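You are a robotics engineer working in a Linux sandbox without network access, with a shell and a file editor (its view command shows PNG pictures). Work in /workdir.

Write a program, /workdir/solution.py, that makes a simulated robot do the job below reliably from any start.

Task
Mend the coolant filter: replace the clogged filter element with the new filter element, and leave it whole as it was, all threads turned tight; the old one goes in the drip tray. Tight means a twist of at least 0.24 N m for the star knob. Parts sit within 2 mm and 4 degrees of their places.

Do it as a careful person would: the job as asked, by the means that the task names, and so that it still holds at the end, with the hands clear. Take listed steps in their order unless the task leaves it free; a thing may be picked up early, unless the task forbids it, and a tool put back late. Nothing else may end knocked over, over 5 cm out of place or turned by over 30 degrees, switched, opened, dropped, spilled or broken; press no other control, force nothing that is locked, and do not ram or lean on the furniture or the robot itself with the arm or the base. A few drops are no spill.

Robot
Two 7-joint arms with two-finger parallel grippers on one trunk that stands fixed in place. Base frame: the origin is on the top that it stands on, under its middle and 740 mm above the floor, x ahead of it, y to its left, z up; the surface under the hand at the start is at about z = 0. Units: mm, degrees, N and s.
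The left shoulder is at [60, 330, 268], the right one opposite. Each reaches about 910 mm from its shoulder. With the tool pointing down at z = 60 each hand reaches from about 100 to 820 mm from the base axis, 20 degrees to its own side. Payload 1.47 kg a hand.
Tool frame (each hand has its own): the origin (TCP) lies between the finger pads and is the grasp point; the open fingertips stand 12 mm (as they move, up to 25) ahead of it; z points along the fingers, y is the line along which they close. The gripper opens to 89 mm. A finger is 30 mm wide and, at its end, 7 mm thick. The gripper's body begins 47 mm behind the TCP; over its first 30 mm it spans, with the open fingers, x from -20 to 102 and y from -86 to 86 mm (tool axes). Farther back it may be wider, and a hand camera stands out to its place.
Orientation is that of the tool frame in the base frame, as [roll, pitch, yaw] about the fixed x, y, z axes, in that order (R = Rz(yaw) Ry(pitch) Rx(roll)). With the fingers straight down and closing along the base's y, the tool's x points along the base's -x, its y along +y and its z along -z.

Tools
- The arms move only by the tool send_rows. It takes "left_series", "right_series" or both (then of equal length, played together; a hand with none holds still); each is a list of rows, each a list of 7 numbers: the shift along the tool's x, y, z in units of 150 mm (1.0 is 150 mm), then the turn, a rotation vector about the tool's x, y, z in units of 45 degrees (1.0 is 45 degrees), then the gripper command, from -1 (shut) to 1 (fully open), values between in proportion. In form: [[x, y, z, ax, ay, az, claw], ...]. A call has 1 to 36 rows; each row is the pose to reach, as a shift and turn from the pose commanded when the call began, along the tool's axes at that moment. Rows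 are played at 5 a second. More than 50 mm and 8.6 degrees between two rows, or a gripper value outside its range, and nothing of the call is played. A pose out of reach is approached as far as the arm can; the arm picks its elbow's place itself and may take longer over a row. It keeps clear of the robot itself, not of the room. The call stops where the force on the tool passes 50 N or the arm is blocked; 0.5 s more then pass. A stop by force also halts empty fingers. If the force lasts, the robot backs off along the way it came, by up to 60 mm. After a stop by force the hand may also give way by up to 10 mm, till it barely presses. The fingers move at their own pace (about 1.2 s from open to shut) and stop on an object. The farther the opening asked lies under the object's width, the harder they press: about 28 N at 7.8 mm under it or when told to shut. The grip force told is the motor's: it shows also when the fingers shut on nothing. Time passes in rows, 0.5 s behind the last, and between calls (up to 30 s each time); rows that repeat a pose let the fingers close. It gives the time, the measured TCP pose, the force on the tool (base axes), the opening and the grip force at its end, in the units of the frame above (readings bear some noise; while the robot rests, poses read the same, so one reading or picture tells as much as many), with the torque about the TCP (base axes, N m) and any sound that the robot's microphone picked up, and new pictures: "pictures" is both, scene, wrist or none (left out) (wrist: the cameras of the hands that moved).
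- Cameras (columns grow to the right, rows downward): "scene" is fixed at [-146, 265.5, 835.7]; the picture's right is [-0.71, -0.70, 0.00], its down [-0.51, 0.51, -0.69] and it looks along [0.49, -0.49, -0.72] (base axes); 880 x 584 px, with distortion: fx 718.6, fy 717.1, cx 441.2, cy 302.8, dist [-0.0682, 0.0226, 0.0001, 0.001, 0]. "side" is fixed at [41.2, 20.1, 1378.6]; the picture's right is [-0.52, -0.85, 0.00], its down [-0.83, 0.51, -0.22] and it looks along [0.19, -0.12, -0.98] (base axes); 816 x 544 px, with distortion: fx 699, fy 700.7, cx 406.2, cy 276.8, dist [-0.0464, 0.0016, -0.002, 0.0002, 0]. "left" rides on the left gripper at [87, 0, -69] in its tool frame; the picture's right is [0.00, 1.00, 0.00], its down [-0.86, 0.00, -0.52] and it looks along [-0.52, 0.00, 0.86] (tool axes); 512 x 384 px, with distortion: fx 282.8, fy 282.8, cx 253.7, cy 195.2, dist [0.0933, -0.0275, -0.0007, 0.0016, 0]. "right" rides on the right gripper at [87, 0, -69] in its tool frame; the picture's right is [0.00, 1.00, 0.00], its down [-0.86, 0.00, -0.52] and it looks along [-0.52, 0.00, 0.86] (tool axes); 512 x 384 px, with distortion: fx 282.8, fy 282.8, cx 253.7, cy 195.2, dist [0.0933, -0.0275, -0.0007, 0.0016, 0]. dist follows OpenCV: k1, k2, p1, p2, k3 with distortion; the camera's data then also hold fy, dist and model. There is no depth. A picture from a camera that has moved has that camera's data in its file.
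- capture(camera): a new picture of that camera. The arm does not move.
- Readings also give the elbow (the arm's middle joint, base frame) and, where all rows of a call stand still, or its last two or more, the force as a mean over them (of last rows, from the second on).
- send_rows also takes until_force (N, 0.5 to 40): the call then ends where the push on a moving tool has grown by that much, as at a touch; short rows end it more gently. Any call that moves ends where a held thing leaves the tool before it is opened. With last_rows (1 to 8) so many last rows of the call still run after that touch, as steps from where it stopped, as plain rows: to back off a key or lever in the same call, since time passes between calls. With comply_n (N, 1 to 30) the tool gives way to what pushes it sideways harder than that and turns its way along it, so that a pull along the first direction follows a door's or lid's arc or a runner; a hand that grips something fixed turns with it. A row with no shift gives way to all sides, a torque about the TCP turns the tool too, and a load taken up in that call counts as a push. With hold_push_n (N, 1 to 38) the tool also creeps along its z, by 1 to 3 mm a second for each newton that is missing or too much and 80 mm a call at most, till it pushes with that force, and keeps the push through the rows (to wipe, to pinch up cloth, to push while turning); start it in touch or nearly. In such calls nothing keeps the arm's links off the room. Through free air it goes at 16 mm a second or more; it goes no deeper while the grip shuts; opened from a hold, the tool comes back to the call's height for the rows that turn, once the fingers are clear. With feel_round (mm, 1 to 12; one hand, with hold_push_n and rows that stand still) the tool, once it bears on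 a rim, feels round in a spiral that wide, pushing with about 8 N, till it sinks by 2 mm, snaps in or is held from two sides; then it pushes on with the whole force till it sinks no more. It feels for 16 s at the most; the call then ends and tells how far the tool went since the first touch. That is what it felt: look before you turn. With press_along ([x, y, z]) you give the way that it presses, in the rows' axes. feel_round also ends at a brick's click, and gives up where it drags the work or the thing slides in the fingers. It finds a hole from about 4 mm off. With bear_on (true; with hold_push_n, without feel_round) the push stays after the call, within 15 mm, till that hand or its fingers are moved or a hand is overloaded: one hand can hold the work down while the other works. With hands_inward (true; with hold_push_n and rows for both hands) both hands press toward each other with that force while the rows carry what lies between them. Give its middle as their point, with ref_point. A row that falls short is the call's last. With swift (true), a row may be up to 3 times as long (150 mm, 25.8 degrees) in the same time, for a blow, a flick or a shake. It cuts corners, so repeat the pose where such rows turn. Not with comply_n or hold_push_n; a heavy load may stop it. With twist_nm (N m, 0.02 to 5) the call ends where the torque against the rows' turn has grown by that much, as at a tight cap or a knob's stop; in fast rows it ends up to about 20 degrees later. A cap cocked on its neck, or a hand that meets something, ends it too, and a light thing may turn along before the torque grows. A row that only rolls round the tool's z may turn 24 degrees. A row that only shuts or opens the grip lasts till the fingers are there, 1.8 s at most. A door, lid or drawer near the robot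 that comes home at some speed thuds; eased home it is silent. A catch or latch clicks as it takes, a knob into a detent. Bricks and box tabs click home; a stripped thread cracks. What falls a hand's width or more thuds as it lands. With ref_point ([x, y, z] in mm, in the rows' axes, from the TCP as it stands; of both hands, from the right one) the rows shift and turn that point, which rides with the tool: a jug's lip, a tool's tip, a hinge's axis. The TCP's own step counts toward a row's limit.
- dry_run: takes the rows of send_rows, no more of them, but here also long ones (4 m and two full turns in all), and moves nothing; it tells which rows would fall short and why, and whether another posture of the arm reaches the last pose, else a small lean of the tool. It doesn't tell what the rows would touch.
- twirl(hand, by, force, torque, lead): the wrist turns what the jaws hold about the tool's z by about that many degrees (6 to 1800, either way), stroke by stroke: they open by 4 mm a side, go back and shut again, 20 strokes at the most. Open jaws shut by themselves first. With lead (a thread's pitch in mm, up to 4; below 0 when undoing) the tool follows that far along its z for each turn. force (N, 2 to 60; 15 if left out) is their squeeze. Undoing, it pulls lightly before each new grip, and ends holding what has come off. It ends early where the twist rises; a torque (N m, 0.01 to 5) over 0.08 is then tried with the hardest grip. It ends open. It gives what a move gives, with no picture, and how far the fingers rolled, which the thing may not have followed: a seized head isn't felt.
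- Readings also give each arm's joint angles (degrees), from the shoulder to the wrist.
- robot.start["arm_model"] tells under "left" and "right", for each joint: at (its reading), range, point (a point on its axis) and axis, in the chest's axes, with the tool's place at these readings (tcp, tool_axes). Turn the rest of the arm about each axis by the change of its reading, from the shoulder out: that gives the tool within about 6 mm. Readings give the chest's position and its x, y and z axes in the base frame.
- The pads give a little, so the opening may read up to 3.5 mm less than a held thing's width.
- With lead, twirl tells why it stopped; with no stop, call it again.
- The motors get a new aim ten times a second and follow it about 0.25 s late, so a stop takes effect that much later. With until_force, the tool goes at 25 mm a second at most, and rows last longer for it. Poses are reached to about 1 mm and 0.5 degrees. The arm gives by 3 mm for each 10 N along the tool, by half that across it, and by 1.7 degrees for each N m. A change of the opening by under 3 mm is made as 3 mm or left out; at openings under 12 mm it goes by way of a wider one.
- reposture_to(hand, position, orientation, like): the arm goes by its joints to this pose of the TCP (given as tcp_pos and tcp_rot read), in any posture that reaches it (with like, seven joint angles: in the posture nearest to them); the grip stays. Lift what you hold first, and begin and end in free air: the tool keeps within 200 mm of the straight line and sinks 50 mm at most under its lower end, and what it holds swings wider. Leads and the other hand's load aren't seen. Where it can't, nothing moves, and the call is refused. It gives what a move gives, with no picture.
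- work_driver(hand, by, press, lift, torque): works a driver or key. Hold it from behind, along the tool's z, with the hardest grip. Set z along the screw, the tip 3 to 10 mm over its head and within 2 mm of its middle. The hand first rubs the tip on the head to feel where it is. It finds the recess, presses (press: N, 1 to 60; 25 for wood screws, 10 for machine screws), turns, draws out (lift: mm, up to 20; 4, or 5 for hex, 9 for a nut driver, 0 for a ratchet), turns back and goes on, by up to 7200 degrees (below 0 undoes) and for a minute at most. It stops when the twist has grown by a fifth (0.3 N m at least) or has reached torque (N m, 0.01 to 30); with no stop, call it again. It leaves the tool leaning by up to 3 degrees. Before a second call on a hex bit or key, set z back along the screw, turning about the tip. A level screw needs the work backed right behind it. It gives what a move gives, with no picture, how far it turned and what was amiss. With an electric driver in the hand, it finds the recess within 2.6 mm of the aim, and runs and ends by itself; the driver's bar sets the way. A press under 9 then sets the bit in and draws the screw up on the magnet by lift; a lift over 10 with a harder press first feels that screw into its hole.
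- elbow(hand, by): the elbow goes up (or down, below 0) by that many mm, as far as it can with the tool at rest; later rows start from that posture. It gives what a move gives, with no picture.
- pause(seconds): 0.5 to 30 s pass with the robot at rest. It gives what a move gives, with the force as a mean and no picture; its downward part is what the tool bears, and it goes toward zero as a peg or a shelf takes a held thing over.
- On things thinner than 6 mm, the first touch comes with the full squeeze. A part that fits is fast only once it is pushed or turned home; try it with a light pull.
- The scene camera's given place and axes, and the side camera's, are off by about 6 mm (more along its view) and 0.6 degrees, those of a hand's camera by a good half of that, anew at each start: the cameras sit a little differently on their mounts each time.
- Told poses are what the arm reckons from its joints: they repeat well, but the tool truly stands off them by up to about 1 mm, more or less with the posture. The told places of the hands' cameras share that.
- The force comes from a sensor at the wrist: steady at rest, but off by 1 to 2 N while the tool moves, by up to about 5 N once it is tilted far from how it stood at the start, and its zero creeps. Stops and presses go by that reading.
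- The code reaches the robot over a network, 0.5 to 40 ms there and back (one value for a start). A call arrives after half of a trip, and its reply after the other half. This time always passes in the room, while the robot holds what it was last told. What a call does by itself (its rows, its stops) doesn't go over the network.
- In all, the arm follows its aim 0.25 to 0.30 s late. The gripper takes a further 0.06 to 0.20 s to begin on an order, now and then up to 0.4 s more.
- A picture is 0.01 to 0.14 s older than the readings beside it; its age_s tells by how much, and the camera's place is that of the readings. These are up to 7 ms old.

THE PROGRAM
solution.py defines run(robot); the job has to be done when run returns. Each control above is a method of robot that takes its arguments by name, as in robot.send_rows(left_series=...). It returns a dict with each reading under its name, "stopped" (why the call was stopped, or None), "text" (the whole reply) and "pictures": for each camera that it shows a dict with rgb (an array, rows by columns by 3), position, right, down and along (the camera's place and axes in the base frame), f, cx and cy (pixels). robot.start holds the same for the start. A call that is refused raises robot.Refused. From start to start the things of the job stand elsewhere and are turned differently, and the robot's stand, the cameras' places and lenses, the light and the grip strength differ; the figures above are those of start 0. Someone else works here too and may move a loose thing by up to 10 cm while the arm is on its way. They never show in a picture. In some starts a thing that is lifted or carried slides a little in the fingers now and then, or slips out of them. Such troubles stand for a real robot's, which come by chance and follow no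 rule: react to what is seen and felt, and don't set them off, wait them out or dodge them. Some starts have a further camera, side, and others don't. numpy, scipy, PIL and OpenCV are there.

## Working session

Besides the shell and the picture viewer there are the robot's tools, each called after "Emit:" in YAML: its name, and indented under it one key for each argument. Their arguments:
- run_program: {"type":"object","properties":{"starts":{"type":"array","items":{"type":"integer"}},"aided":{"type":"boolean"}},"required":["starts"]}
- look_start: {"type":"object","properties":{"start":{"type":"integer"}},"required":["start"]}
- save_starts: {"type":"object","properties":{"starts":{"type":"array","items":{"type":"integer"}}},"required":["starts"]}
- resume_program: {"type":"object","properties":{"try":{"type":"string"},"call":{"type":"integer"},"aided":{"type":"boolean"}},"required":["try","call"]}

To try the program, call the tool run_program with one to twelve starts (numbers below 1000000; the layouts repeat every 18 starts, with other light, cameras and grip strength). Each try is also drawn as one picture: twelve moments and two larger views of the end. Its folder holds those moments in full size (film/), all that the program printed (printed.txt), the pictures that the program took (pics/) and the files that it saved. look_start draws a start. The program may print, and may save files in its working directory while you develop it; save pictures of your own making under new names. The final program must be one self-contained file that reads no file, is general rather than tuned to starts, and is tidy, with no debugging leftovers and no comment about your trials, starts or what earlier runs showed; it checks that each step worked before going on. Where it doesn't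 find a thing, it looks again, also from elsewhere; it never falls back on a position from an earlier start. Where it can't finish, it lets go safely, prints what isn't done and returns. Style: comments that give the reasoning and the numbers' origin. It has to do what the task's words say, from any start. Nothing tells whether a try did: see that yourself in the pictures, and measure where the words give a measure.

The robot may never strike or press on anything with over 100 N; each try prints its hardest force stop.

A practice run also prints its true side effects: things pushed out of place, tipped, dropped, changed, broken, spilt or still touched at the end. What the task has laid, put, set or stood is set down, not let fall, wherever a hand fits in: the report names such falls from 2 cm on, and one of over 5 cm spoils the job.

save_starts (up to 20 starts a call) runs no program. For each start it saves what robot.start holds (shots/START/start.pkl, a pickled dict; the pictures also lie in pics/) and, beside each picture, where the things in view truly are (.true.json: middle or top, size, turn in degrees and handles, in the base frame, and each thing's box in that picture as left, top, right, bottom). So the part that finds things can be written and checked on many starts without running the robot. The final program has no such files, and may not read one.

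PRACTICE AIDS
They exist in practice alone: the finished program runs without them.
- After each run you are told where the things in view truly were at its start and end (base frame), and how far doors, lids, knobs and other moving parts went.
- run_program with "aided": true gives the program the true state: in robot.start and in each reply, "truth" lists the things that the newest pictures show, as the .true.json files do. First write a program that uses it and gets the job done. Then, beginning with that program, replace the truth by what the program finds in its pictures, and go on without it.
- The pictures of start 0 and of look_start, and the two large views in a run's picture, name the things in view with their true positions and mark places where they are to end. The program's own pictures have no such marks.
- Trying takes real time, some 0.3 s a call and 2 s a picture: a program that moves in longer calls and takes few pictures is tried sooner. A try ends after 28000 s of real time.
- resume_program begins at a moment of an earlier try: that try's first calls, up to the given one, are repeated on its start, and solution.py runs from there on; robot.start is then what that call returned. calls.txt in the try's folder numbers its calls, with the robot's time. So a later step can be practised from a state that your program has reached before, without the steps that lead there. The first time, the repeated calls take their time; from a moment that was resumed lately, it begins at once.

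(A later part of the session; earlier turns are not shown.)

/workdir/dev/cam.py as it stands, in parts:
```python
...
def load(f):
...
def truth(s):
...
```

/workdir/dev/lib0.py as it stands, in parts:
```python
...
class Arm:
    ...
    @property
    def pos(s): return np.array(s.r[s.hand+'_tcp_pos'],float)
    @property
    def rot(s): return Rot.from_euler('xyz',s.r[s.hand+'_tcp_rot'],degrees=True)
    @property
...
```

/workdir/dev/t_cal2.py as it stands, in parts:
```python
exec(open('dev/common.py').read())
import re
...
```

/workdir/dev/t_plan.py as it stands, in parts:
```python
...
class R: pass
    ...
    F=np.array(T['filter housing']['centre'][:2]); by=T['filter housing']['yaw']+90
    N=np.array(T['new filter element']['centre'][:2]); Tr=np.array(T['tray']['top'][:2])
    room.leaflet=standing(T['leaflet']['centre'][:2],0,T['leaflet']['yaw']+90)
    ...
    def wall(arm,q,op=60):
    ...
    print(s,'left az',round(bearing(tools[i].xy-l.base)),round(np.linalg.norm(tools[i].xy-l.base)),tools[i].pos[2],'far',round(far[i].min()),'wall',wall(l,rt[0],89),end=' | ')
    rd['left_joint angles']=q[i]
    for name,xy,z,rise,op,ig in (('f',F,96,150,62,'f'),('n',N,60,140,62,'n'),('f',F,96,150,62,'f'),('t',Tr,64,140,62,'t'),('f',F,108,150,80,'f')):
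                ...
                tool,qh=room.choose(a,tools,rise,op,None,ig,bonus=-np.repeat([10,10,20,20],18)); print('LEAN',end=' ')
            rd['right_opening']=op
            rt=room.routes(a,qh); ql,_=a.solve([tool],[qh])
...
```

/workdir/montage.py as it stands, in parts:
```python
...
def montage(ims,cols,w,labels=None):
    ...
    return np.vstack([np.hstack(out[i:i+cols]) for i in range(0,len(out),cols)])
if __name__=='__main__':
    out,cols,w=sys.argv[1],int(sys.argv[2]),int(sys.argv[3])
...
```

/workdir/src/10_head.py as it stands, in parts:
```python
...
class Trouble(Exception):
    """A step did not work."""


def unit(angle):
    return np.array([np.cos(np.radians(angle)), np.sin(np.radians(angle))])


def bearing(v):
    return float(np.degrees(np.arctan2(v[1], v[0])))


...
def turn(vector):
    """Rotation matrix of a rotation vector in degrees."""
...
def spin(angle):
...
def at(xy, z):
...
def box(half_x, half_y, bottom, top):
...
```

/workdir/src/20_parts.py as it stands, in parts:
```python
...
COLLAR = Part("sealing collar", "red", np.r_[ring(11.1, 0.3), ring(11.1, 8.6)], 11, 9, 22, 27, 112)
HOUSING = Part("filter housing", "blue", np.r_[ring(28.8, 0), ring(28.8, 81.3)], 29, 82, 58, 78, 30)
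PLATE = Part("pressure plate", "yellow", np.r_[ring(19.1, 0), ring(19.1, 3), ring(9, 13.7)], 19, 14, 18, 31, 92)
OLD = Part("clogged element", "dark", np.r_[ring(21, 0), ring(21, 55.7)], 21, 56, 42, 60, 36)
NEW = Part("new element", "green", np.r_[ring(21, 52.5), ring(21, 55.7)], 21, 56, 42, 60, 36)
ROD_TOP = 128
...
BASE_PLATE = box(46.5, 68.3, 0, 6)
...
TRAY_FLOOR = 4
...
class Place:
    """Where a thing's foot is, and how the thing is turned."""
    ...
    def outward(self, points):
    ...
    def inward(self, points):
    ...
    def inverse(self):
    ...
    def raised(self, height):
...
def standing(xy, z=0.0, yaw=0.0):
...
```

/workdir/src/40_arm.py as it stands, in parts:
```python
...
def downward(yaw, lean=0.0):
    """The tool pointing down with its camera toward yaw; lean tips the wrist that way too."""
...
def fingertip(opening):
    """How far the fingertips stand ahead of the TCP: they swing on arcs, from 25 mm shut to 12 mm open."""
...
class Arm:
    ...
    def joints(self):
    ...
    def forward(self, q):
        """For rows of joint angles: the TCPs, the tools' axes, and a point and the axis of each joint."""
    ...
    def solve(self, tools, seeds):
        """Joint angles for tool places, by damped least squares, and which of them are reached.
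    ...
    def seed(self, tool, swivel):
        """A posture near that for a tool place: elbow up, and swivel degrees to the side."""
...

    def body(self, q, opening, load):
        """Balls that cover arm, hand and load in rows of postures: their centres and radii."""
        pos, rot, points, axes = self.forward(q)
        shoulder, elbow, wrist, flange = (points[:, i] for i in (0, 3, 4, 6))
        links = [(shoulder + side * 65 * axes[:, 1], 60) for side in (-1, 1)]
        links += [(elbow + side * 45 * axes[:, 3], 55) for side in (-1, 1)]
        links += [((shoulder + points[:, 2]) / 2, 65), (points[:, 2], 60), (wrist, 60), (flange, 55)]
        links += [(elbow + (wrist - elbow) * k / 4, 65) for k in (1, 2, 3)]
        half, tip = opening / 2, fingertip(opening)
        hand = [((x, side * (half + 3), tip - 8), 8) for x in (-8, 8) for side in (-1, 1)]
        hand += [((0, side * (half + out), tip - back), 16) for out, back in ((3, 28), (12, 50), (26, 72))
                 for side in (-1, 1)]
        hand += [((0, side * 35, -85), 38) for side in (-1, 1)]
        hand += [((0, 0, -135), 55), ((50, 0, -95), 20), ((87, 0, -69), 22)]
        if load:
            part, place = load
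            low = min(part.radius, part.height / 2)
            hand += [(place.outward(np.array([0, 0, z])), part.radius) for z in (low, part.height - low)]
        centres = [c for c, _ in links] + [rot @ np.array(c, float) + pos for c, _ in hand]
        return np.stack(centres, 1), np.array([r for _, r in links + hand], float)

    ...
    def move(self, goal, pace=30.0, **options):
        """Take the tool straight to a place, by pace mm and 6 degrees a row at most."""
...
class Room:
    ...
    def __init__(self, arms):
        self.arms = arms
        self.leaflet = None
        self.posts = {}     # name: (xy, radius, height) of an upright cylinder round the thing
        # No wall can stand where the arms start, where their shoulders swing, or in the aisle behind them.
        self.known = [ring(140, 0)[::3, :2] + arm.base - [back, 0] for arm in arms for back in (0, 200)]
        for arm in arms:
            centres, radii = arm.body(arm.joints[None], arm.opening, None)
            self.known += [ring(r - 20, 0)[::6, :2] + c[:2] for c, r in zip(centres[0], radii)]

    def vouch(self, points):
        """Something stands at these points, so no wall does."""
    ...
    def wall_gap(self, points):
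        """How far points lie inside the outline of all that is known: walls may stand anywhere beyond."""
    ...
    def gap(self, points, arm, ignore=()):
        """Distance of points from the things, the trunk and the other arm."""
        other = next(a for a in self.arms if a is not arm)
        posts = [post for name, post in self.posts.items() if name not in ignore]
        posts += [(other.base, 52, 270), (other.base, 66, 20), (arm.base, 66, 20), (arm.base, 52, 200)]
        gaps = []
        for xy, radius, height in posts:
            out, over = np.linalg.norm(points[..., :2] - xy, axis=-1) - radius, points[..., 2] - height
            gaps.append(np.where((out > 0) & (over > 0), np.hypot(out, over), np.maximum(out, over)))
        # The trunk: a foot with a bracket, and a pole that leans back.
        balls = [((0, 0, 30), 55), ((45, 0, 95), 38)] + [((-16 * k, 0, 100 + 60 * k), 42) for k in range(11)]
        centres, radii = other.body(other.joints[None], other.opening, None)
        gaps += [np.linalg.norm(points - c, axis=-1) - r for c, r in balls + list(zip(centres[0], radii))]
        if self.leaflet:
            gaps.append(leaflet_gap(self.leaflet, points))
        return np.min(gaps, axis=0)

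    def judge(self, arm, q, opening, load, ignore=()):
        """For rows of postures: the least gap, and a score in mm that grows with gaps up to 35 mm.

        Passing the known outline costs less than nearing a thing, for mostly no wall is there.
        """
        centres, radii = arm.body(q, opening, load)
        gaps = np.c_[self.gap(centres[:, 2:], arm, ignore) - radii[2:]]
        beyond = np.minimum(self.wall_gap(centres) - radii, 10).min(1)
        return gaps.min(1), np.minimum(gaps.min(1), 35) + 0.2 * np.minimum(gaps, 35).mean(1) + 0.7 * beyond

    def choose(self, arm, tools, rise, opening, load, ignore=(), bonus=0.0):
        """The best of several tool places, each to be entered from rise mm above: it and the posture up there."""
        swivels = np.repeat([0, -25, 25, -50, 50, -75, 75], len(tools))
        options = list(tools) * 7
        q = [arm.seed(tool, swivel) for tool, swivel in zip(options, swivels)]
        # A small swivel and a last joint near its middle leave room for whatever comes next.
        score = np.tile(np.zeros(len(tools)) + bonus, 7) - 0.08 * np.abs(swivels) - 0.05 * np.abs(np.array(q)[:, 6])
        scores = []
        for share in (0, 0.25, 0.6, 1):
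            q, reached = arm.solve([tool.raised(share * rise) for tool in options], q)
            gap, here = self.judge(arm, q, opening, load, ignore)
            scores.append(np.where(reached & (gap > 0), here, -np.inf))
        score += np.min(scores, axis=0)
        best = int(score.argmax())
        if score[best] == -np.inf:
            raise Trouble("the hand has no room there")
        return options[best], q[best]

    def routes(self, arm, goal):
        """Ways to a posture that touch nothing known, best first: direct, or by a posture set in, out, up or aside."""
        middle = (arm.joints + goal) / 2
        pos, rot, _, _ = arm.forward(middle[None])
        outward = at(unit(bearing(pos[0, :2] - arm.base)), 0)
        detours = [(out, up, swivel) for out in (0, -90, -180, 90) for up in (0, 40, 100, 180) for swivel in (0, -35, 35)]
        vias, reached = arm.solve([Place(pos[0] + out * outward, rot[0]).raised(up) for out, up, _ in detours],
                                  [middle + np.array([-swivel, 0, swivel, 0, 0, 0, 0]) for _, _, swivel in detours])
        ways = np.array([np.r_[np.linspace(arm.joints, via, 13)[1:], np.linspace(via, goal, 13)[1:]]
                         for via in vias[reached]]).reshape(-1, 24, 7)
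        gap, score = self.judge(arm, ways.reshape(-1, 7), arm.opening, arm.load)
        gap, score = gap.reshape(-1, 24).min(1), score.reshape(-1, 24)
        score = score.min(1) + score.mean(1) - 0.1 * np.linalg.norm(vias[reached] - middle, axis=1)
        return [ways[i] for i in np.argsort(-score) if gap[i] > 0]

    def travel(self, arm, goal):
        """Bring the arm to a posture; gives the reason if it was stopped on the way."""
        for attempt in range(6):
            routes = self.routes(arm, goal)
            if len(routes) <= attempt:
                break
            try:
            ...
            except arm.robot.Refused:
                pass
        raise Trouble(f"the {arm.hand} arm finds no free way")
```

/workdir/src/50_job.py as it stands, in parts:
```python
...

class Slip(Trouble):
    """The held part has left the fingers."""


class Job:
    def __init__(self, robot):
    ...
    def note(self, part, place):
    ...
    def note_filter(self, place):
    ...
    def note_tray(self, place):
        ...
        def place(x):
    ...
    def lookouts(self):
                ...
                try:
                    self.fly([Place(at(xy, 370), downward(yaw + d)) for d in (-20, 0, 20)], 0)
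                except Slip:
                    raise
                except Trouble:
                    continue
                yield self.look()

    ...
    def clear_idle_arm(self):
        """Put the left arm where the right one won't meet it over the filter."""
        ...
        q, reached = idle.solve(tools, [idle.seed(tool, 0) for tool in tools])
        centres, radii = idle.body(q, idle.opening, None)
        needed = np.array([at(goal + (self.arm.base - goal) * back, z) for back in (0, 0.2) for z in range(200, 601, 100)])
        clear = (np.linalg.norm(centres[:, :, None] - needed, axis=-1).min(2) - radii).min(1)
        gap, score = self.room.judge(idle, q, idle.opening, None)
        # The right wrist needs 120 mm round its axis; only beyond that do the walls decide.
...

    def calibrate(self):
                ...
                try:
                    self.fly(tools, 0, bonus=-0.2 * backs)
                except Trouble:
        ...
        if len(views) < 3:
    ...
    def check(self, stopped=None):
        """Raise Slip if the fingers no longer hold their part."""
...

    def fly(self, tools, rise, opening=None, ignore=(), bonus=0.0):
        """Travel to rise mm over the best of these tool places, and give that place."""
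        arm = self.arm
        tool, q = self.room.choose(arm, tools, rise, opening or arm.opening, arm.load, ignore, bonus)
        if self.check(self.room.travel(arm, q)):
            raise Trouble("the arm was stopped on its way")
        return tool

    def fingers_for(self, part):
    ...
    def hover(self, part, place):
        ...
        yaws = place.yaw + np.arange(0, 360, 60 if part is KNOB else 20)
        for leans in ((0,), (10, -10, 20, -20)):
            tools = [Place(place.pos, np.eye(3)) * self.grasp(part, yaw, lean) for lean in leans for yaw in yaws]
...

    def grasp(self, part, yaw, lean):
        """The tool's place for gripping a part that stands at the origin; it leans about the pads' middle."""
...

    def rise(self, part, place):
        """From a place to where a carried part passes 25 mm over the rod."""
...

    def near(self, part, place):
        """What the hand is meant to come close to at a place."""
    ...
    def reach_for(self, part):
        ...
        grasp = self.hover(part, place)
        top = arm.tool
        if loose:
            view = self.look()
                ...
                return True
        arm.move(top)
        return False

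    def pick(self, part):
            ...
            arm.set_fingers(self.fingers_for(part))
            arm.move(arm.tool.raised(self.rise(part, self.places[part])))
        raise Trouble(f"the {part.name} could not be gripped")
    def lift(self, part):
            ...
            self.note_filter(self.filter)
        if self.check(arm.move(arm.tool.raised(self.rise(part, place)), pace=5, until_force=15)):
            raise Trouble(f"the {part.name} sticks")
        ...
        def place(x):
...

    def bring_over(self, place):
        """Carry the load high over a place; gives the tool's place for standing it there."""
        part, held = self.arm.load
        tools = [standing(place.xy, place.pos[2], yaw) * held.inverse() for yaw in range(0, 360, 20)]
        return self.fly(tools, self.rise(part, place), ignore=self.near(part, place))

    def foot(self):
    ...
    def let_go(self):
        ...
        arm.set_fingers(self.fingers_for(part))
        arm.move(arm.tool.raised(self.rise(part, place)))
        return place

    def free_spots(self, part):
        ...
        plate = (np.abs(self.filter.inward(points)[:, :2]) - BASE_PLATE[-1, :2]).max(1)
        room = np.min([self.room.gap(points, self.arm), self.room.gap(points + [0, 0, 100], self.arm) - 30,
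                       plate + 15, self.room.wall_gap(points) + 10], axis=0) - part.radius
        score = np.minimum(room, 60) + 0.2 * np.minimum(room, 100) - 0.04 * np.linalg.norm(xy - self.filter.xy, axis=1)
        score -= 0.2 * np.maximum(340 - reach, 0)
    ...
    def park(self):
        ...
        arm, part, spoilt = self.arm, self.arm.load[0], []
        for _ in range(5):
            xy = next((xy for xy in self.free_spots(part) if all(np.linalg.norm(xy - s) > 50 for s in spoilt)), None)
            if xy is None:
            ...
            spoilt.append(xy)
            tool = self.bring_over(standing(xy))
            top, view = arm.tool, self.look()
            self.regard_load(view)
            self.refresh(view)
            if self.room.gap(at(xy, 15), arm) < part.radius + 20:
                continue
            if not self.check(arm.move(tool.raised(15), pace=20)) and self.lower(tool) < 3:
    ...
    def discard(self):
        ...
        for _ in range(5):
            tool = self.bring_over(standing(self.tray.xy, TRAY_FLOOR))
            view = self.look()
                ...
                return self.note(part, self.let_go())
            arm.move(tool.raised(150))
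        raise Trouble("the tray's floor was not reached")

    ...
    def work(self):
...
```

```bash
cd /workdir; cat > dev/fake.py <<'E'
# kinematics-only stand-in for testing the planner on all layouts
exec(open('dev/common.py').read())
from cam import truth
class Refused(Exception): pass
class Fake:
    Refused=Refused
    def __init__(s,n):
        s.start=pickle.load(open(f'shots/{n}/start.pkl','rb')); s.T=truth(n); s.job=None; s.wall=(999,''); s.stage=''; s.j7=0; s.short=0
        T=s.T; s.F=np.array(T['filter housing']['centre'][:2]); s.bench=standing(s.F,0,T['filter housing']['yaw']+90)
    def track(s,arm,qs):
        c,r=arm.body(np.atleast_2d(qs),arm.opening,arm.load); p=s.bench.inward(c)
        w=float(np.minimum(490-p[...,0]-r,665+p[...,1]-r).min()); s.wall=min(s.wall,(round(w),s.stage))
    def out(s,arm,q):
        pos,rot,_,_=arm.forward(q[None]); h=arm.hand
        return {h+'_joint angles':q,h+'_tcp_pos':pos[0],h+'_tcp_rot':Rotation.from_matrix(rot[0]).as_euler('xyz',True),'stopped':None}
    def reposture_to(s,hand,position,orientation,like):
        arm=s.job.arm if hand=='right' else s.job.idle; s.track(arm,np.linspace(arm.joints,like,10)); return s.out(arm,np.array(like))
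    def send_rows(s,right_series,**k):
        arm=s.job.arm; t0=arm.tool; q=arm.joints[None]
        for r in right_series[::4]+right_series[-1:]:
            t=t0*Place(np.array(r[:3])*150,turn(np.array(r[3:6])*45)); q,ok=arm.solve([t],q)
            if not ok[0]: s.short+=1
            s.track(arm,q)
        o=s.out(arm,q[0]); op=(r[6]+1)*44.5
        o['right_opening']=op if op>1 else s.job.target.width; o['right_torque']=[0,0,.5]; o['right_wrist_force']=[0,0,0]
        return o
    def twirl(s,**k): return {'stopped':'x','right_opening':35}
class FJ(Job):
    def look(s): return None
    def measure(s,view,part,guess,spread): return guess
    def spot(s,view,part): return s.places[part]
    def refresh(s,view): pass
    def regard_load(s,view): return np.zeros(4),1
    def lower(s,tool): s.arm.move(tool); return 0
    def reach_for(s,part): s.target=part; s.robot.stage='pick '+part.name; return super().reach_for(part)
    def bring_over(s,place):
        s.robot.stage='carry '+s.arm.load[0].name
        t=super().bring_over(place); s.log.append('%s(%d,%d)%s'%(s.arm.load[0].name.split()[-1][:2],*place.xy,'' if abs(t.rot[2,2])>.99 else 'L')); return t
    def survey(s):
        T=s.robot.T; s.log=[]
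        s.room.leaflet=standing(T['leaflet']['centre'][:2],0,T['leaflet']['yaw']+90); s.room.vouch(s.room.leaflet.outward(box(97,210,0,0)))
        s.note_filter(s.robot.bench); s.note(NEW,standing(np.array(T['new filter element']['centre'][:2])+s.nudge)); s.note_tray(standing(T['tray']['top'][:2],0,T['tray']['yaw']+90))
        s.robot.stage='idle'; s.clear_idle_arm()
    def calibrate(s):
        s.room.vouch(s.filter.outward(BASE_PLATE))
        for part in s.stack: s.places[part]=standing(s.filter.xy,part.seat,s.filter.yaw)
    def discard(s):
        tool=s.bring_over(standing(s.tray.xy,TRAY_FLOOR)); s.arm.move(tool); s.note(OLD,s.let_go())
if __name__=='__main__':
  for n in map(int,sys.argv[1:]):
    t=time.time(); rb=Fake(n); j=FJ(rb); rb.job=j; j.nudge=np.zeros(2)
    try: j.work(); r='ok'
    except Trouble as e: r='FAIL %s at %s'%(e,rb.stage)
    print(n,r,'wall',rb.wall,'short',rb.short,' '.join(j.log[:5]+[x for x in j.log[5:] if 'L' in x]),round(time.time()-t))
E
(python3 dev/fake.py 0 1 2 3 4 5 6 7 8 > /tmp/a.txt 2>&1 &) ; python3 dev/fake.py 9 10 11 12 13 14 15 16 17 >/tmp/b.txt 2>&1; sleep 3; cat /tmp/a.txt /tmp/b.txt
```

```text
0 ok wall (100, 'carry clogged element') short 0 kn(210,170) co(320,-80) ho(100,150) pl(300,70) el(481,-351) 5
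1 ok wall (43, 'pick star knob') short 0 kn(260,-40) co(200,270) ho(350,-110) pl(340,20) el(457,-250) 5
2 FAIL the hand has no room there at carry sealing collar wall (30, 'pick star knob') short 0 kn(260,-40) 1
3 FAIL the hand has no room there at carry pressure plate wall (49, 'pick star knob') short 0 kn(250,-40) co(360,210) ho(380,-200) 2
4 ok wall (18, 'carry filter housing') short 0 kn(230,-10) co(320,230) ho(330,-80) pl(170,60) el(444,-237) 5
5 FAIL the hand has no room there at carry sealing collar wall (60, 'pick star knob') short 0 kn(310,-90) 1
6 ok wall (171, 'idle') short 0 kn(210,120) co(300,30) ho(320,-120) pl(250,250) el(379,-391) el(180,-60)L 5
7 FAIL the hand has no room there at carry sealing collar wall (61, 'pick sealing collar') short 0 kn(330,-20) 1
8 ok wall (134, 'carry pressure plate') short 0 kn(270,-60) co(390,-80) ho(220,70) pl(260,240) el(524,-274) 5
9 ok wall (118, 'pick star knob') short 0 kn(210,170) co(320,-110) ho(320,80) pl(100,150) el(459,-401) el(180,-10)L 5
10 FAIL the hand has no room there at carry clogged element wall (170, 'idle') short 0 kn(430,-400) co(380,-60) ho(240,-40) pl(460,-130) 2
11 ok wall (151, 'carry clogged element') short 1 kn(220,70) co(330,-20) ho(330,170) pl(330,-120) el(377,-464) el(180,-110)L 5
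12 ok wall (16, 'pick star knob') short 0 kn(240,220) co(100,150) ho(380,-280) pl(330,-60) el(549,-333) 5
13 ok wall (3, 'carry clogged element') short 0 kn(280,240) co(310,140) ho(320,-30) pl(330,-170) el(170,-114) 5
14 ok wall (-11, 'pick new element') short 0 kn(290,-50) co(180,20) ho(170,110) pl(350,10) el(270,-286) 5
15 ok wall (54, 'pick star knob') short 0 kn(210,170) co(300,80) ho(100,150) pl(310,-80) el(472,-241) 5
16 ok wall (113, 'pick star knob') short 0 kn(230,220) co(130,180) ho(300,120) pl(310,-20) el(396,-367) 5
17 ok wall (120, 'idle') short 0 kn(410,-360) co(530,-410) ho(370,-470) pl(120,150) el(735,-401) 5
```

```bash
cd /workdir; cat > dev/t_f2.py <<'E'
__name__='x'
exec(open('dev/fake.py').read())
for n in (2,3,5,7,10,17):
    rb=Fake(n); j=FJ(rb); rb.job=j; j.nudge=np.zeros(2)
    f=FJ.bring_over
    last=[]
    def g(s,place): last.append(place); return f(s,place)
    FJ.bring_over=g
    try: j.work()
    except Trouble as e:
        p=last[-1]; part,held=j.arm.load; a=j.arm
        print(n,part.name,p.pos,'reach',np.linalg.norm(p.xy-a.base),'base',a.base)
        tools=[standing(p.xy,p.pos[2],y)*held.inverse() for y in range(0,360,60)]
        for sw in (0,50):
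            q=[a.seed(t,sw) for t in tools]
            for sh in (0,1):
                q,ok=a.solve([t.raised(sh*j.rise(part,p)) for t in tools],q); gp,_=j.room.judge(a,q,a.opening,a.load,j.near(part,p)); print('  ',sw,sh,ok,gp.round(),q[0].round())
    FJ.bring_over=f
print(a.limits)
E
python3 dev/t_f2.py
```

```text
2 sealing collar [100. 180.   0.] reach 511.2671415219249 base [  60.  -329.7]
   0 0 [ True  True  True False  True  True] [11. 16. 16. 16. 11. 16.] [ 86.  26.   0. 119.  -0.  35.   6.]
   0 1 [ True  True  True False  True  True] [-24. -38. -38. -19. -12. -38.] [ 86.  11.   0. 112.  -0.  57.   6.]
   50 0 [ True  True  True  True  True  True] [11. 16. 16. 16. 11. 16.] [ 38.  39.  50. 116. -43.  45.  34.]
   50 1 [ True  True  True  True  True  True] [-24. -38. -38. -19. -12. -38.] [ 39.  16.  50. 112. -14.  59.  16.]
3 pressure plate [100. 170.   0.] reach 501.639925045844 base [  59.77 -330.02]
   0 0 [ True  True  True False  True  True] [18. 20. 20. 20. 15. 20.] [ 85.  24.   0. 121.  -0.  35.   5.]
   0 1 [ True  True  True False  True  True] [-24. -32. -30.  -9.  -6. -30.] [ 85.   9.   0. 114.  -0.  57.   5.]
   50 0 [ True  True  True  True  True  True] [18. 20. 20. 20. 15. 20.] [ 37.  36.  50. 119. -41.  44.  33.]
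   50 1 [ True  True  True  True  True  True] [-24. -32. -30.  -9.  -6. -30.] [ 38.  13.  50. 114. -12.  58.  14.]
5 sealing collar [100. 180.   0.] reach 511.6004867081344 base [  59.87 -330.02]
   0 0 [ True  True  True False  True  True] [11. 16. 16. 16. 11. 16.] [ 86.  26.   0. 119.  -0.  35.   6.]
   0 1 [ True  True  True False  True  True] [-24. -38. -39. -19. -13. -39.] [ 86.  11.   0. 112.  -0.  57.   6.]
   50 0 [ True  True  True  True  True  True] [11. 16. 16. 16. 11. 16.] [ 38.  39.  50. 116. -43.  45.  34.]
   50 1 [ True  True  True  True  True  True] [-24. -38. -39. -19. -13. -39.] [ 39.  16.  50. 112. -14.  59.  16.]
7 sealing collar [100. 180.   0.] reach 511.4011032448014 base [  59.87 -329.82]
   0 0 [ True  True  True False  True  True] [11. 16. 16. 16. 11. 16.] [ 86.  26.   0. 119.  -0.  35.   6.]
   0 1 [ True  True  True False  True  True] [-24. -38. -39. -19. -13. -39.] [ 86.  11.   0. 112.  -0.  57.   6.]
   50 0 [ True  True  True  True  True  True] [11. 16. 16. 16. 11. 16.] [ 38.  39.  50. 116. -43.  45.  34.]
   50 1 [ True  True  True  True  True  True] [-24. -38. -39. -19. -13. -39.] [ 39.  16.  50. 112. -14.  59.  16.]
10 clogged element [ 770. -332.    4.] reach 709.9371415132468 base [  60.07 -329.89]
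   0 0 [ True  True  True  True  True  True] [85. 67. 44. 82. 67. 84.] [-0. 63.  0. 46.  0. 70. 20.]
   0 1 [False False False False False False] [110. 103.  86.  86.  99. 110.] [-0. 49.  0. 36.  0. 79. 20.]
   50 0 [ True  True  True  True  True  True] [78. 67. 44. 78. 67. 78.] [-18.  72.  50.  44. -48.  79.  35.]
   50 1 [False False False False False False] [84. 51. 48. 43. 56. 82.] [ -8.  68.  50.  20. -46. 100.  28.]
[[-175.  175.]
 [-116.  118.]
 [-175.  175.]
 [  -3.  181.]
 [-175.  175.]
 [ -95.  178.]
 [-175.  175.]]
```

```bash
cd /workdir; python3 - <<'E'
p='dev/fake.py'; s=open(p).read()
s=s.replace("""w=float(np.minimum(490-p[...,0]-r,665+p[...,1]-r).min()); s.wall=min(s.wall,(round(w),s.stage))""",
"""g=np.stack([490-p[...,0]-r,665+p[...,1]-r]); i=np.unravel_index(g.argmin(),g.shape); s.wall=min(s.wall,(round(g.min()),s.stage,'BR'[i[0]],int(i[2]),np.atleast_2d(qs)[i[1]].round().astype(int).tolist()))""")
open(p,'w').write(s)
E
python3 dev/fake.py 4 12 13 14; cat > /tmp/r.py <<'E'
__name__='x'
exec(open('dev/fake.py').read())
rb=Fake(10); j=FJ(rb); a=j.arm
for z in (40,60,100,140,180,220):
  out=[]
  for lean in (0,-10,-20,-30):
    rs=np.arange(600,950,5); tools=[Place(at(a.base+[r,0],z),downward(0,lean)) for r in rs]
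    q,ok=a.solve(tools,[[0,60,0,50,0,70,0]]*len(rs)); out.append(rs[ok].max())
  print(z,out)
E
python3 /tmp/r.py
```

```text
4 ok wall (18, 'carry filter housing', 'R', 5, [43, -20, 0, 136, 0, 63, 3]) short 0 kn(230,-10) co(320,230) ho(330,-80) pl(170,60) el(444,-237) 5
12 ok wall (16, 'pick star knob', 'R', 2, [67, -51, -35, 124, -27, 100, -142]) short 0 kn(240,220) co(100,150) ho(380,-280) pl(330,-60) el(549,-333) 5
13 ok wall (3, 'carry clogged element', 'R', 5, [36, -51, 25, 161, 21, 68, -16]) short 0 kn(280,240) co(310,140) ho(320,-30) pl(330,-170) el(170,-114) 6
14 ok wall (-11, 'pick new element', 'R', 5, [27, -46, 50, 162, 40, 59, -57]) short 0 kn(290,-50) co(180,20) ho(170,110) pl(350,10) el(270,-286) 5
40 [np.int64(725), np.int64(765), np.int64(805), np.int64(835)]
60 [np.int64(725), np.int64(765), np.int64(805), np.int64(835)]
100 [np.int64(720), np.int64(765), np.int64(800), np.int64(835)]
140 [np.int64(715), np.int64(755), np.int64(800), np.int64(835)]
180 [np.int64(705), np.int64(750), np.int64(795), np.int64(830)]
220 [np.int64(695), np.int64(740), np.int64(785), np.int64(825)]
```

```bash
cd /workdir; python3 - <<'E'
import cv2
from montage import montage
ims=[cv2.imread(f'shots/{s}/pics/000_scene.png') for s in (6,9,10,11,13,14)]
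cv2.imwrite('v/a.png',montage(ims,3,600,['6','9','10','11','13','14']))
E
```

```text
(no output)
```

View /workdir/v/a.png

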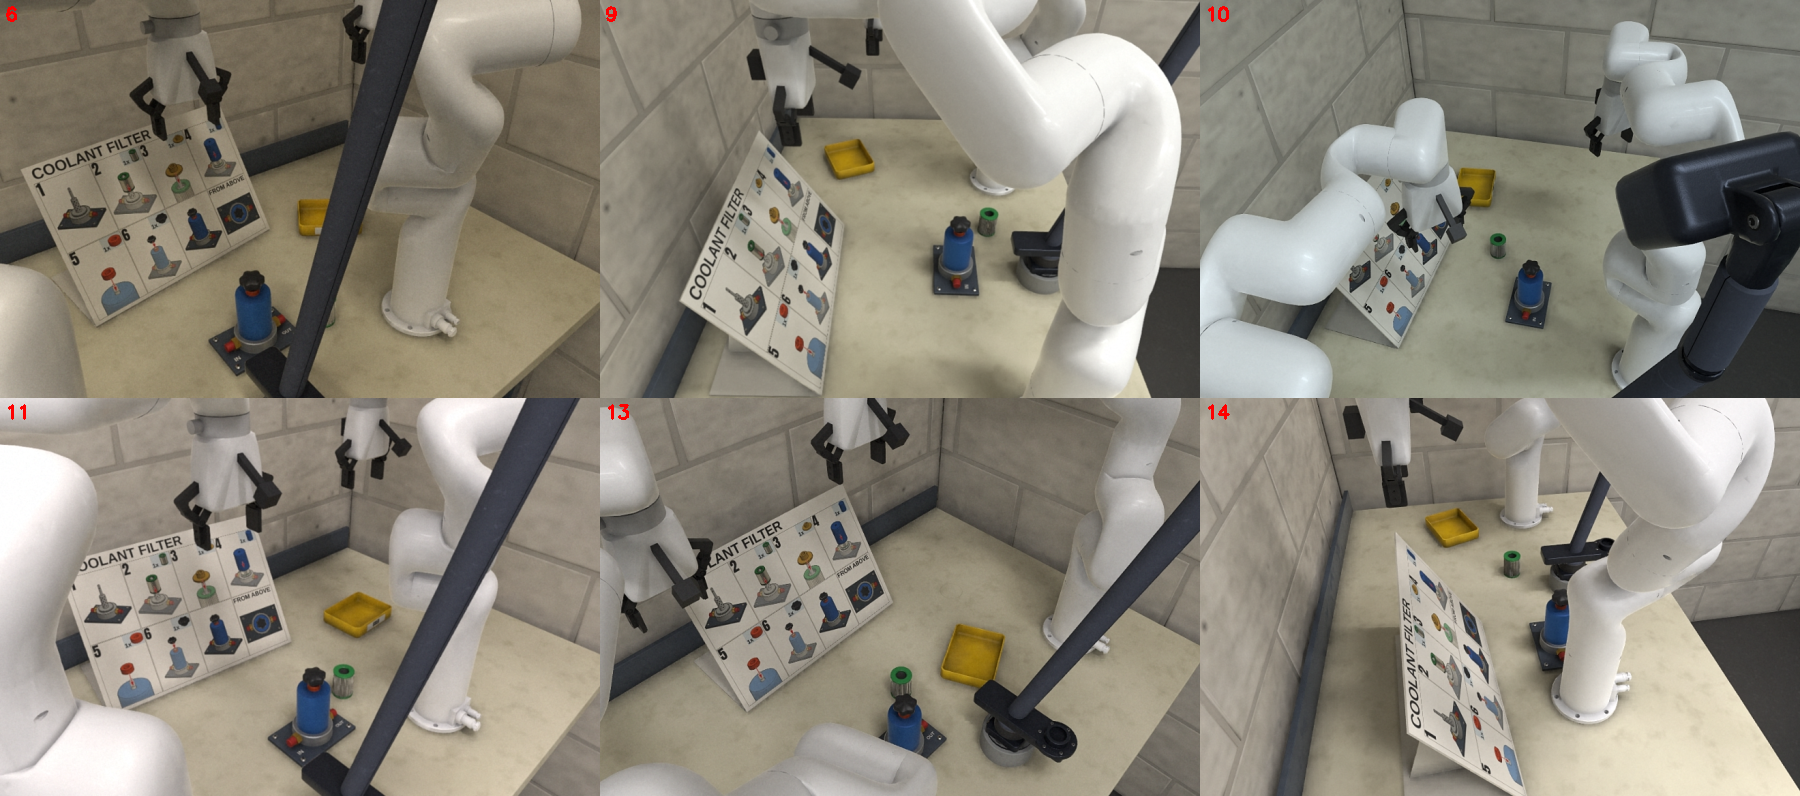

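```bash
cd /workdir; python3 - <<'E'
p='src/50_job.py'; s=open(p).read()
def rep(a,b,n=1):
    global s
    assert s.count(a)>=1,a
    s=s.replace(a,b)
rep('''    def fly(self, tools, rise, opening=None, ignore=(), bonus=0.0):
        """Travel to rise mm over the best of these tool places, and give that place."""
        arm = self.arm
        tool, q = self.room.choose(arm, tools, rise, opening or arm.opening, arm.load, ignore, bonus)
        if self.check(self.room.travel(arm, q)):
            raise Trouble("the arm was stopped on its way")
        return tool
''','''    def fly(self, tools, rise=0, ignore=(), bonus=0.0):
        """Travel to rise mm over the best of these tool places, and give that place."""
        arm = self.arm
        tool, q = self.room.choose(arm, tools, rise, ignore, bonus)
        if self.check(self.room.travel(arm, q)):
            raise Trouble("the arm was stopped on its way")
        self.cruise = arm.tool.pos[2]
        return tool

    def come_over(self, part, place, tools_for, leans):
        """Fly over a place, as upright and as high as the arm can; tools_for(lean) lists the tool's places there."""
        on_rod = np.linalg.norm(place.xy - self.filter.xy) < 10
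        # From this height a carried part passes 25 mm over the filter.
        rise = max(ROD_TOP, self.room.posts["filter"][2]) + 25 - place.pos[2]
        for lean in leans:
            for share in (1,) if on_rod else (1, 0.6):
                try:
                    return self.fly(tools_for(lean), share * rise, (part, "filter", "rod") if on_rod else (part, "tray"))
                except NoRoom:
                    pass
        raise NoRoom(f"the hand has no room for the {part.name}")

    def ascend(self, **options):
        """Go straight up to where the hand came from."""
        return self.check(self.arm.move(Place(at(self.arm.tool.xy, self.cruise), self.arm.tool.rot), **options))
''')
rep("for d in (-20, 0, 20)], 0)","for d in (-20, 0, 20)])")
rep("self.fly(tools, 0, bonus=-0.2 * backs)","self.fly(tools, bonus=-0.2 * backs)")
rep('''                except Slip:
                    raise
                except Trouble:
''','''                except NoRoom:
''')
rep('''                except Trouble:
                    continue
                views.append(self.look())''','''                except NoRoom:
                    continue
                views.append(self.look())''')
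a=s.index("        for leans in ((0,), (10"); b=s.index("    def grasp(")
s=s[:a]+'''        return place.inverse() * self.come_over(part, place, lambda lean: [
            Place(place.pos, np.eye(3)) * self.grasp(part, yaw, lean) for yaw in yaws], (0, 10, -10, 20, -20, 30))

'''+s[b:]
a=s.index("    def rise("); b=s.index("    def reach_for(")
s=s[:a]+s[b:]
rep("        top = arm.tool\n        if loose","        if loose")
rep("        arm.move(top)\n        return False","        self.ascend()\n        return False")
rep("arm.move(arm.tool.raised(self.rise(part, self.places[part])))","self.ascend()")
rep("self.check(arm.move(arm.tool.raised(self.rise(part, place)), pace=5, until_force=15))","self.ascend(pace=5, until_force=15)")
rep('''    def bring_over(self, place):
        """Carry the load high over a place; gives the tool's place for standing it there."""
        part, held = self.arm.load
        tools = [standing(place.xy, place.pos[2], yaw) * held.inverse() for yaw in range(0, 360, 20)]
        return self.fly(tools, self.rise(part, place), ignore=self.near(part, place))
''','''    def bring_over(self, place, leans=(0,)):
        """Carry the load high over a place; gives the tool's place for standing it there.

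        A lean tips the wrist toward the shoulder, for more reach.
        """
        part, held = self.arm.load
        axis = at(unit(bearing(place.xy - self.arm.base) - 90), 0)
        return self.come_over(part, place, lambda lean: [
            Place(place.pos + [0, 0, part.radius * abs(np.sin(np.radians(lean)))], turn(lean * axis) @ spin(yaw))
            * held.inverse() for yaw in range(0, 360, 20)], leans)
''')
rep("arm.move(arm.tool.raised(self.rise(part, place)))\n        return place","self.ascend()\n        return place")
rep('''self.room.gap(points + [0, 0, 100], self.arm) - 30,
                       plate + 15, self.room.wall_gap(points) + 10], axis=0) - part.radius''','''plate + 15, self.room.wall_gap(points) + 10]
                      + [self.room.gap(points + [0, 0, z], self.arm) - 35 for z in (100, 200, 300, 400)], axis=0) - part.radius''')
rep('''            tool = self.bring_over(standing(xy))
            top, view = arm.tool, self.look()
''','''            try:
                tool = self.bring_over(standing(xy))
            except NoRoom:
                continue
            view = self.look()
''')
rep("            arm.move(top)\n","            self.ascend()\n")
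rep("for _ in range(5):\n            xy = next","for _ in range(10):\n            xy = next")
rep("self.bring_over(standing(self.tray.xy, TRAY_FLOOR))","self.bring_over(standing(self.tray.xy, TRAY_FLOOR), (0, 10, -10, 20, -20))")
rep("            arm.move(tool.raised(150))\n","            self.ascend()\n")
rep("class Slip(Trouble):\n    \"\"\"The held part has left the fingers.\"\"\"\n\n\n","")
open(p,'w').write(s)

p='src/10_head.py'; s=open(p).read()
rep('''    """A step did not work."""
''','''    """A step did not work."""


class NoRoom(Trouble):
    """The arm can't get to a place without touching something."""


class Slip(Trouble):
    """The held part has left the fingers."""
''')
open(p,'w').write(s)

p='src/40_arm.py'; s=open(p).read()
rep("def choose(self, arm, tools, rise, opening, load, ignore=(), bonus=0.0):","def choose(self, arm, tools, rise, ignore=(), bonus=0.0):")
rep("self.judge(arm, q, opening, load, ignore)","self.judge(arm, q, ignore)")
rep("def judge(self, arm, q, opening, load, ignore=()):","def judge(self, arm, q, ignore=()):")
rep("arm.body(q, opening, load)","arm.body(q)")
rep("def body(self, q, opening, load):","def body(self, q):")
rep("half, tip = opening / 2, fingertip(opening)","half, tip = self.opening / 2, fingertip(self.opening)")
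rep("        if load:\n            part, place = load","        if self.load:\n            part, place = self.load")
rep("arm.body(arm.joints[None], arm.opening, None)","arm.body(arm.joints[None])")
rep("other.body(other.joints[None], other.opening, None)","other.body(other.joints[None])")
rep("self.judge(arm, ways.reshape(-1, 7), arm.opening, arm.load)","self.judge(arm, ways.reshape(-1, 7))")
rep('raise Trouble("the hand has no room there")','raise NoRoom("the hand has no room there")')
rep('raise Trouble(f"the {arm.hand} arm finds no free way")','raise NoRoom(f"the {arm.hand} arm finds no free way")')
rep("+ 0.7 * beyond","+ WB * beyond")
s="WB=float(__import__('os').environ.get('WB',1.5))\n"+s
open(p,'w').write(s)
p='src/50_job.py'; s=open(p).read()
rep("idle.body(q, idle.opening, None)","idle.body(q)")
rep("self.room.judge(idle, q, idle.opening, None)","self.room.judge(idle, q)")
open(p,'w').write(s)

p='dev/fake.py'; s=open(p).read()
rep("c,r=arm.body(np.atleast_2d(qs),arm.opening,arm.load); p=s.bench.inward(c)","c,r=arm.body(np.atleast_2d(qs)); p=s.bench.inward(c)\n        if fly: s.gap=min(s.gap,(round(s.job.room.judge(arm,qs)[0].min()),s.stage))")
rep("def track(s,arm,qs):","gap=(999,'')\n    def track(s,arm,qs,fly=False):")
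rep("np.linspace(arm.joints,like,10))","np.linspace(arm.joints,like,10),True)")
rep("def bring_over(s,place):","def bring_over(s,place,*a):")
rep("super().bring_over(place)","super().bring_over(place,*a)")
rep("standing(s.tray.xy,TRAY_FLOOR))","standing(s.tray.xy,TRAY_FLOOR),(0,10,-10,20,-20))")
rep("'wall',rb.wall,","'wall',rb.wall[:4],'gap',rb.gap,")
open(p,'w').write(s)
E
cat > dev/fall.sh <<'E'
#!/bin/bash
cd /workdir; export OMP_NUM_THREADS=1
python3 dev/fake.py 0 1 2 3 4 5 6 7 8 > /tmp/a.txt 2>&1 &
python3 dev/fake.py 9 10 11 12 13 14 15 16 17 >/tmp/b.txt 2>&1; wait; cat /tmp/a.txt /tmp/b.txt
E
chmod +x dev/fall.sh; dev/fall.sh; WB=3 dev/fall.sh | cut -c1-110
```

```text
0 ok wall (121, 'carry clogged element', 'B', 22) gap (13, 'carry pressure plate') short 0 kn(240,170) co(320,-80) ho(140,140) pl(300,80) el(481,-351) 5
1 ok wall (43, 'pick star knob', 'R', 2) gap (13, 'carry pressure plate') short 0 kn(280,-40) co(190,0) ho(360,-110) pl(330,50) el(457,-250) 6
2 ok wall (30, 'pick star knob', 'R', 2) gap (13, 'carry pressure plate') short 0 kn(280,-40) co(190,0) ho(380,-80) pl(340,220) el(446,-247) 6
3 ok wall (48, 'carry clogged element', 'B', 22) gap (13, 'carry pressure plate') short 0 kn(260,-50) co(360,210) ho(380,-210) pl(350,-10) el(612,-201) 6
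4 ok wall (19, 'carry pressure plate', 'R', 5) gap (13, 'carry pressure plate') short 0 kn(240,-30) co(320,230) ho(350,-70) pl(190,50) el(444,-237) 5
5 ok wall (60, 'pick star knob', 'R', 5) gap (13, 'carry pressure plate') short 0 kn(310,-100) co(330,40) ho(210,270) pl(330,220) el(449,-217) 5
6 ok wall (171, 'idle', 'B', 25) gap (0, 'carry filter housing') short 0 kn(190,130) co(300,40) ho(250,250) pl(320,-110) el(379,-391) el(180,-60)L 5
7 ok wall (70, 'carry filter housing', 'R', 0) gap (13, 'carry pressure plate') short 0 kn(330,-30) co(180,20) ho(310,-180) pl(210,270) el(469,-108) 5
8 ok wall (119, 'carry pressure plate', 'B', 25) gap (13, 'carry pressure plate') short 0 kn(270,-60) co(390,-80) ho(220,70) pl(300,230) el(524,-274) 5
9 ok wall (118, 'pick star knob', 'R', 19) gap (13, 'carry pressure plate') short 0 kn(220,160) co(320,-110) ho(320,90) pl(250,260) el(459,-401) el(180,-10)L 5
10 ok wall (164, 'pick new element', 'B', 25) gap (13, 'carry pressure plate') short 0 kn(430,-400) co(280,-70) ho(400,-70) pl(260,60) el(770,-332) 6
11 ok wall (146, 'carry clogged element', 'B', 25) gap (13, 'carry filter housing') short 1 kn(230,70) co(330,-20) ho(250,220) pl(340,-130) el(377,-464) el(180,-110)L 5
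12 ok wall (16, 'pick star knob', 'R', 2) gap (13, 'carry pressure plate') short 0 kn(240,220) co(120,120) ho(380,-290) pl(330,-60) el(549,-333) 5
13 ok wall (3, 'carry clogged element', 'R', 5) gap (13, 'carry pressure plate') short 0 kn(250,240) co(310,150) ho(320,-30) pl(330,-170) el(170,-114) 5
14 ok wall (-11, 'pick new element', 'R', 5) gap (13, 'carry pressure plate') short 0 kn(290,-50) co(180,30) ho(170,100) pl(330,-130) el(270,-286) 5
15 ok wall (54, 'pick star knob', 'R', 2) gap (13, 'carry pressure plate') short 0 kn(220,160) co(320,-80) ho(310,80) pl(250,260) el(472,-241) 5
16 ok wall (113, 'pick star knob', 'R', 19) gap (13, 'carry pressure plate') short 0 kn(250,220) co(300,130) ho(310,-170) pl(310,-20) el(396,-367) 5
17 ok wall (120, 'idle', 'B', 1) gap (13, 'carry pressure plate') short 0 kn(410,-370) co(530,-430) ho(380,-480) pl(420,-270) el(735,-401) 5
0 ok wall (121, 'carry clogged element', 'B', 22) gap (13, 'carry pressure plate') short 0 kn(240,170) co(320,
1 ok wall (43, 'pick star knob', 'R', 2) gap (13, 'carry pressure plate') short 0 kn(280,-40) co(190,0) ho(360
2 ok wall (30, 'pick star knob', 'R', 2) gap (13, 'carry pressure plate') short 0 kn(280,-40) co(190,0) ho(380
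3 ok wall (48, 'carry clogged element', 'B', 22) gap (13, 'carry pressure plate') short 0 kn(260,-50) co(360,2
4 ok wall (19, 'carry pressure plate', 'R', 5) gap (13, 'carry pressure plate') short 0 kn(240,-30) co(320,230
5 ok wall (60, 'pick star knob', 'R', 5) gap (13, 'carry pressure plate') short 0 kn(310,-100) co(330,40) ho(2
6 ok wall (171, 'idle', 'B', 25) gap (0, 'carry filter housing') short 0 kn(190,130) co(300,40) ho(250,250) pl
7 ok wall (70, 'carry filter housing', 'R', 0) gap (13, 'carry pressure plate') short 0 kn(330,-30) co(180,20)
8 ok wall (119, 'carry pressure plate', 'B', 25) gap (13, 'carry pressure plate') short 0 kn(270,-60) co(390,-
9 ok wall (118, 'pick star knob', 'R', 19) gap (13, 'carry pressure plate') short 0 kn(220,160) co(320,-110) h
10 ok wall (170, 'idle', 'B', 1) gap (13, 'carry pressure plate') short 0 kn(430,-400) co(280,-70) ho(400,-70)
11 ok wall (146, 'carry clogged element', 'B', 25) gap (13, 'carry filter housing') short 1 kn(230,70) co(330,
12 ok wall (16, 'pick star knob', 'R', 2) gap (13, 'carry pressure plate') short 0 kn(220,200) co(120,120) ho(
13 ok wall (3, 'carry clogged element', 'R', 5) gap (13, 'carry pressure plate') short 0 kn(250,240) co(310,15
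14 ok wall (-11, 'pick new element', 'R', 5) gap (1, 'carry pressure plate') short 0 kn(290,-50) co(180,30) ho
15 ok wall (54, 'pick star knob', 'R', 2) gap (13, 'carry pressure plate') short 0 kn(220,160) co(320,-80) ho(
16 ok wall (113, 'pick star knob', 'R', 19) gap (13, 'carry pressure plate') short 0 kn(250,220) co(300,130) h
17 ok wall (120, 'idle', 'B', 1) gap (13, 'carry pressure plate') short 0 kn(410,-370) co(530,-430) ho(380,-48
```

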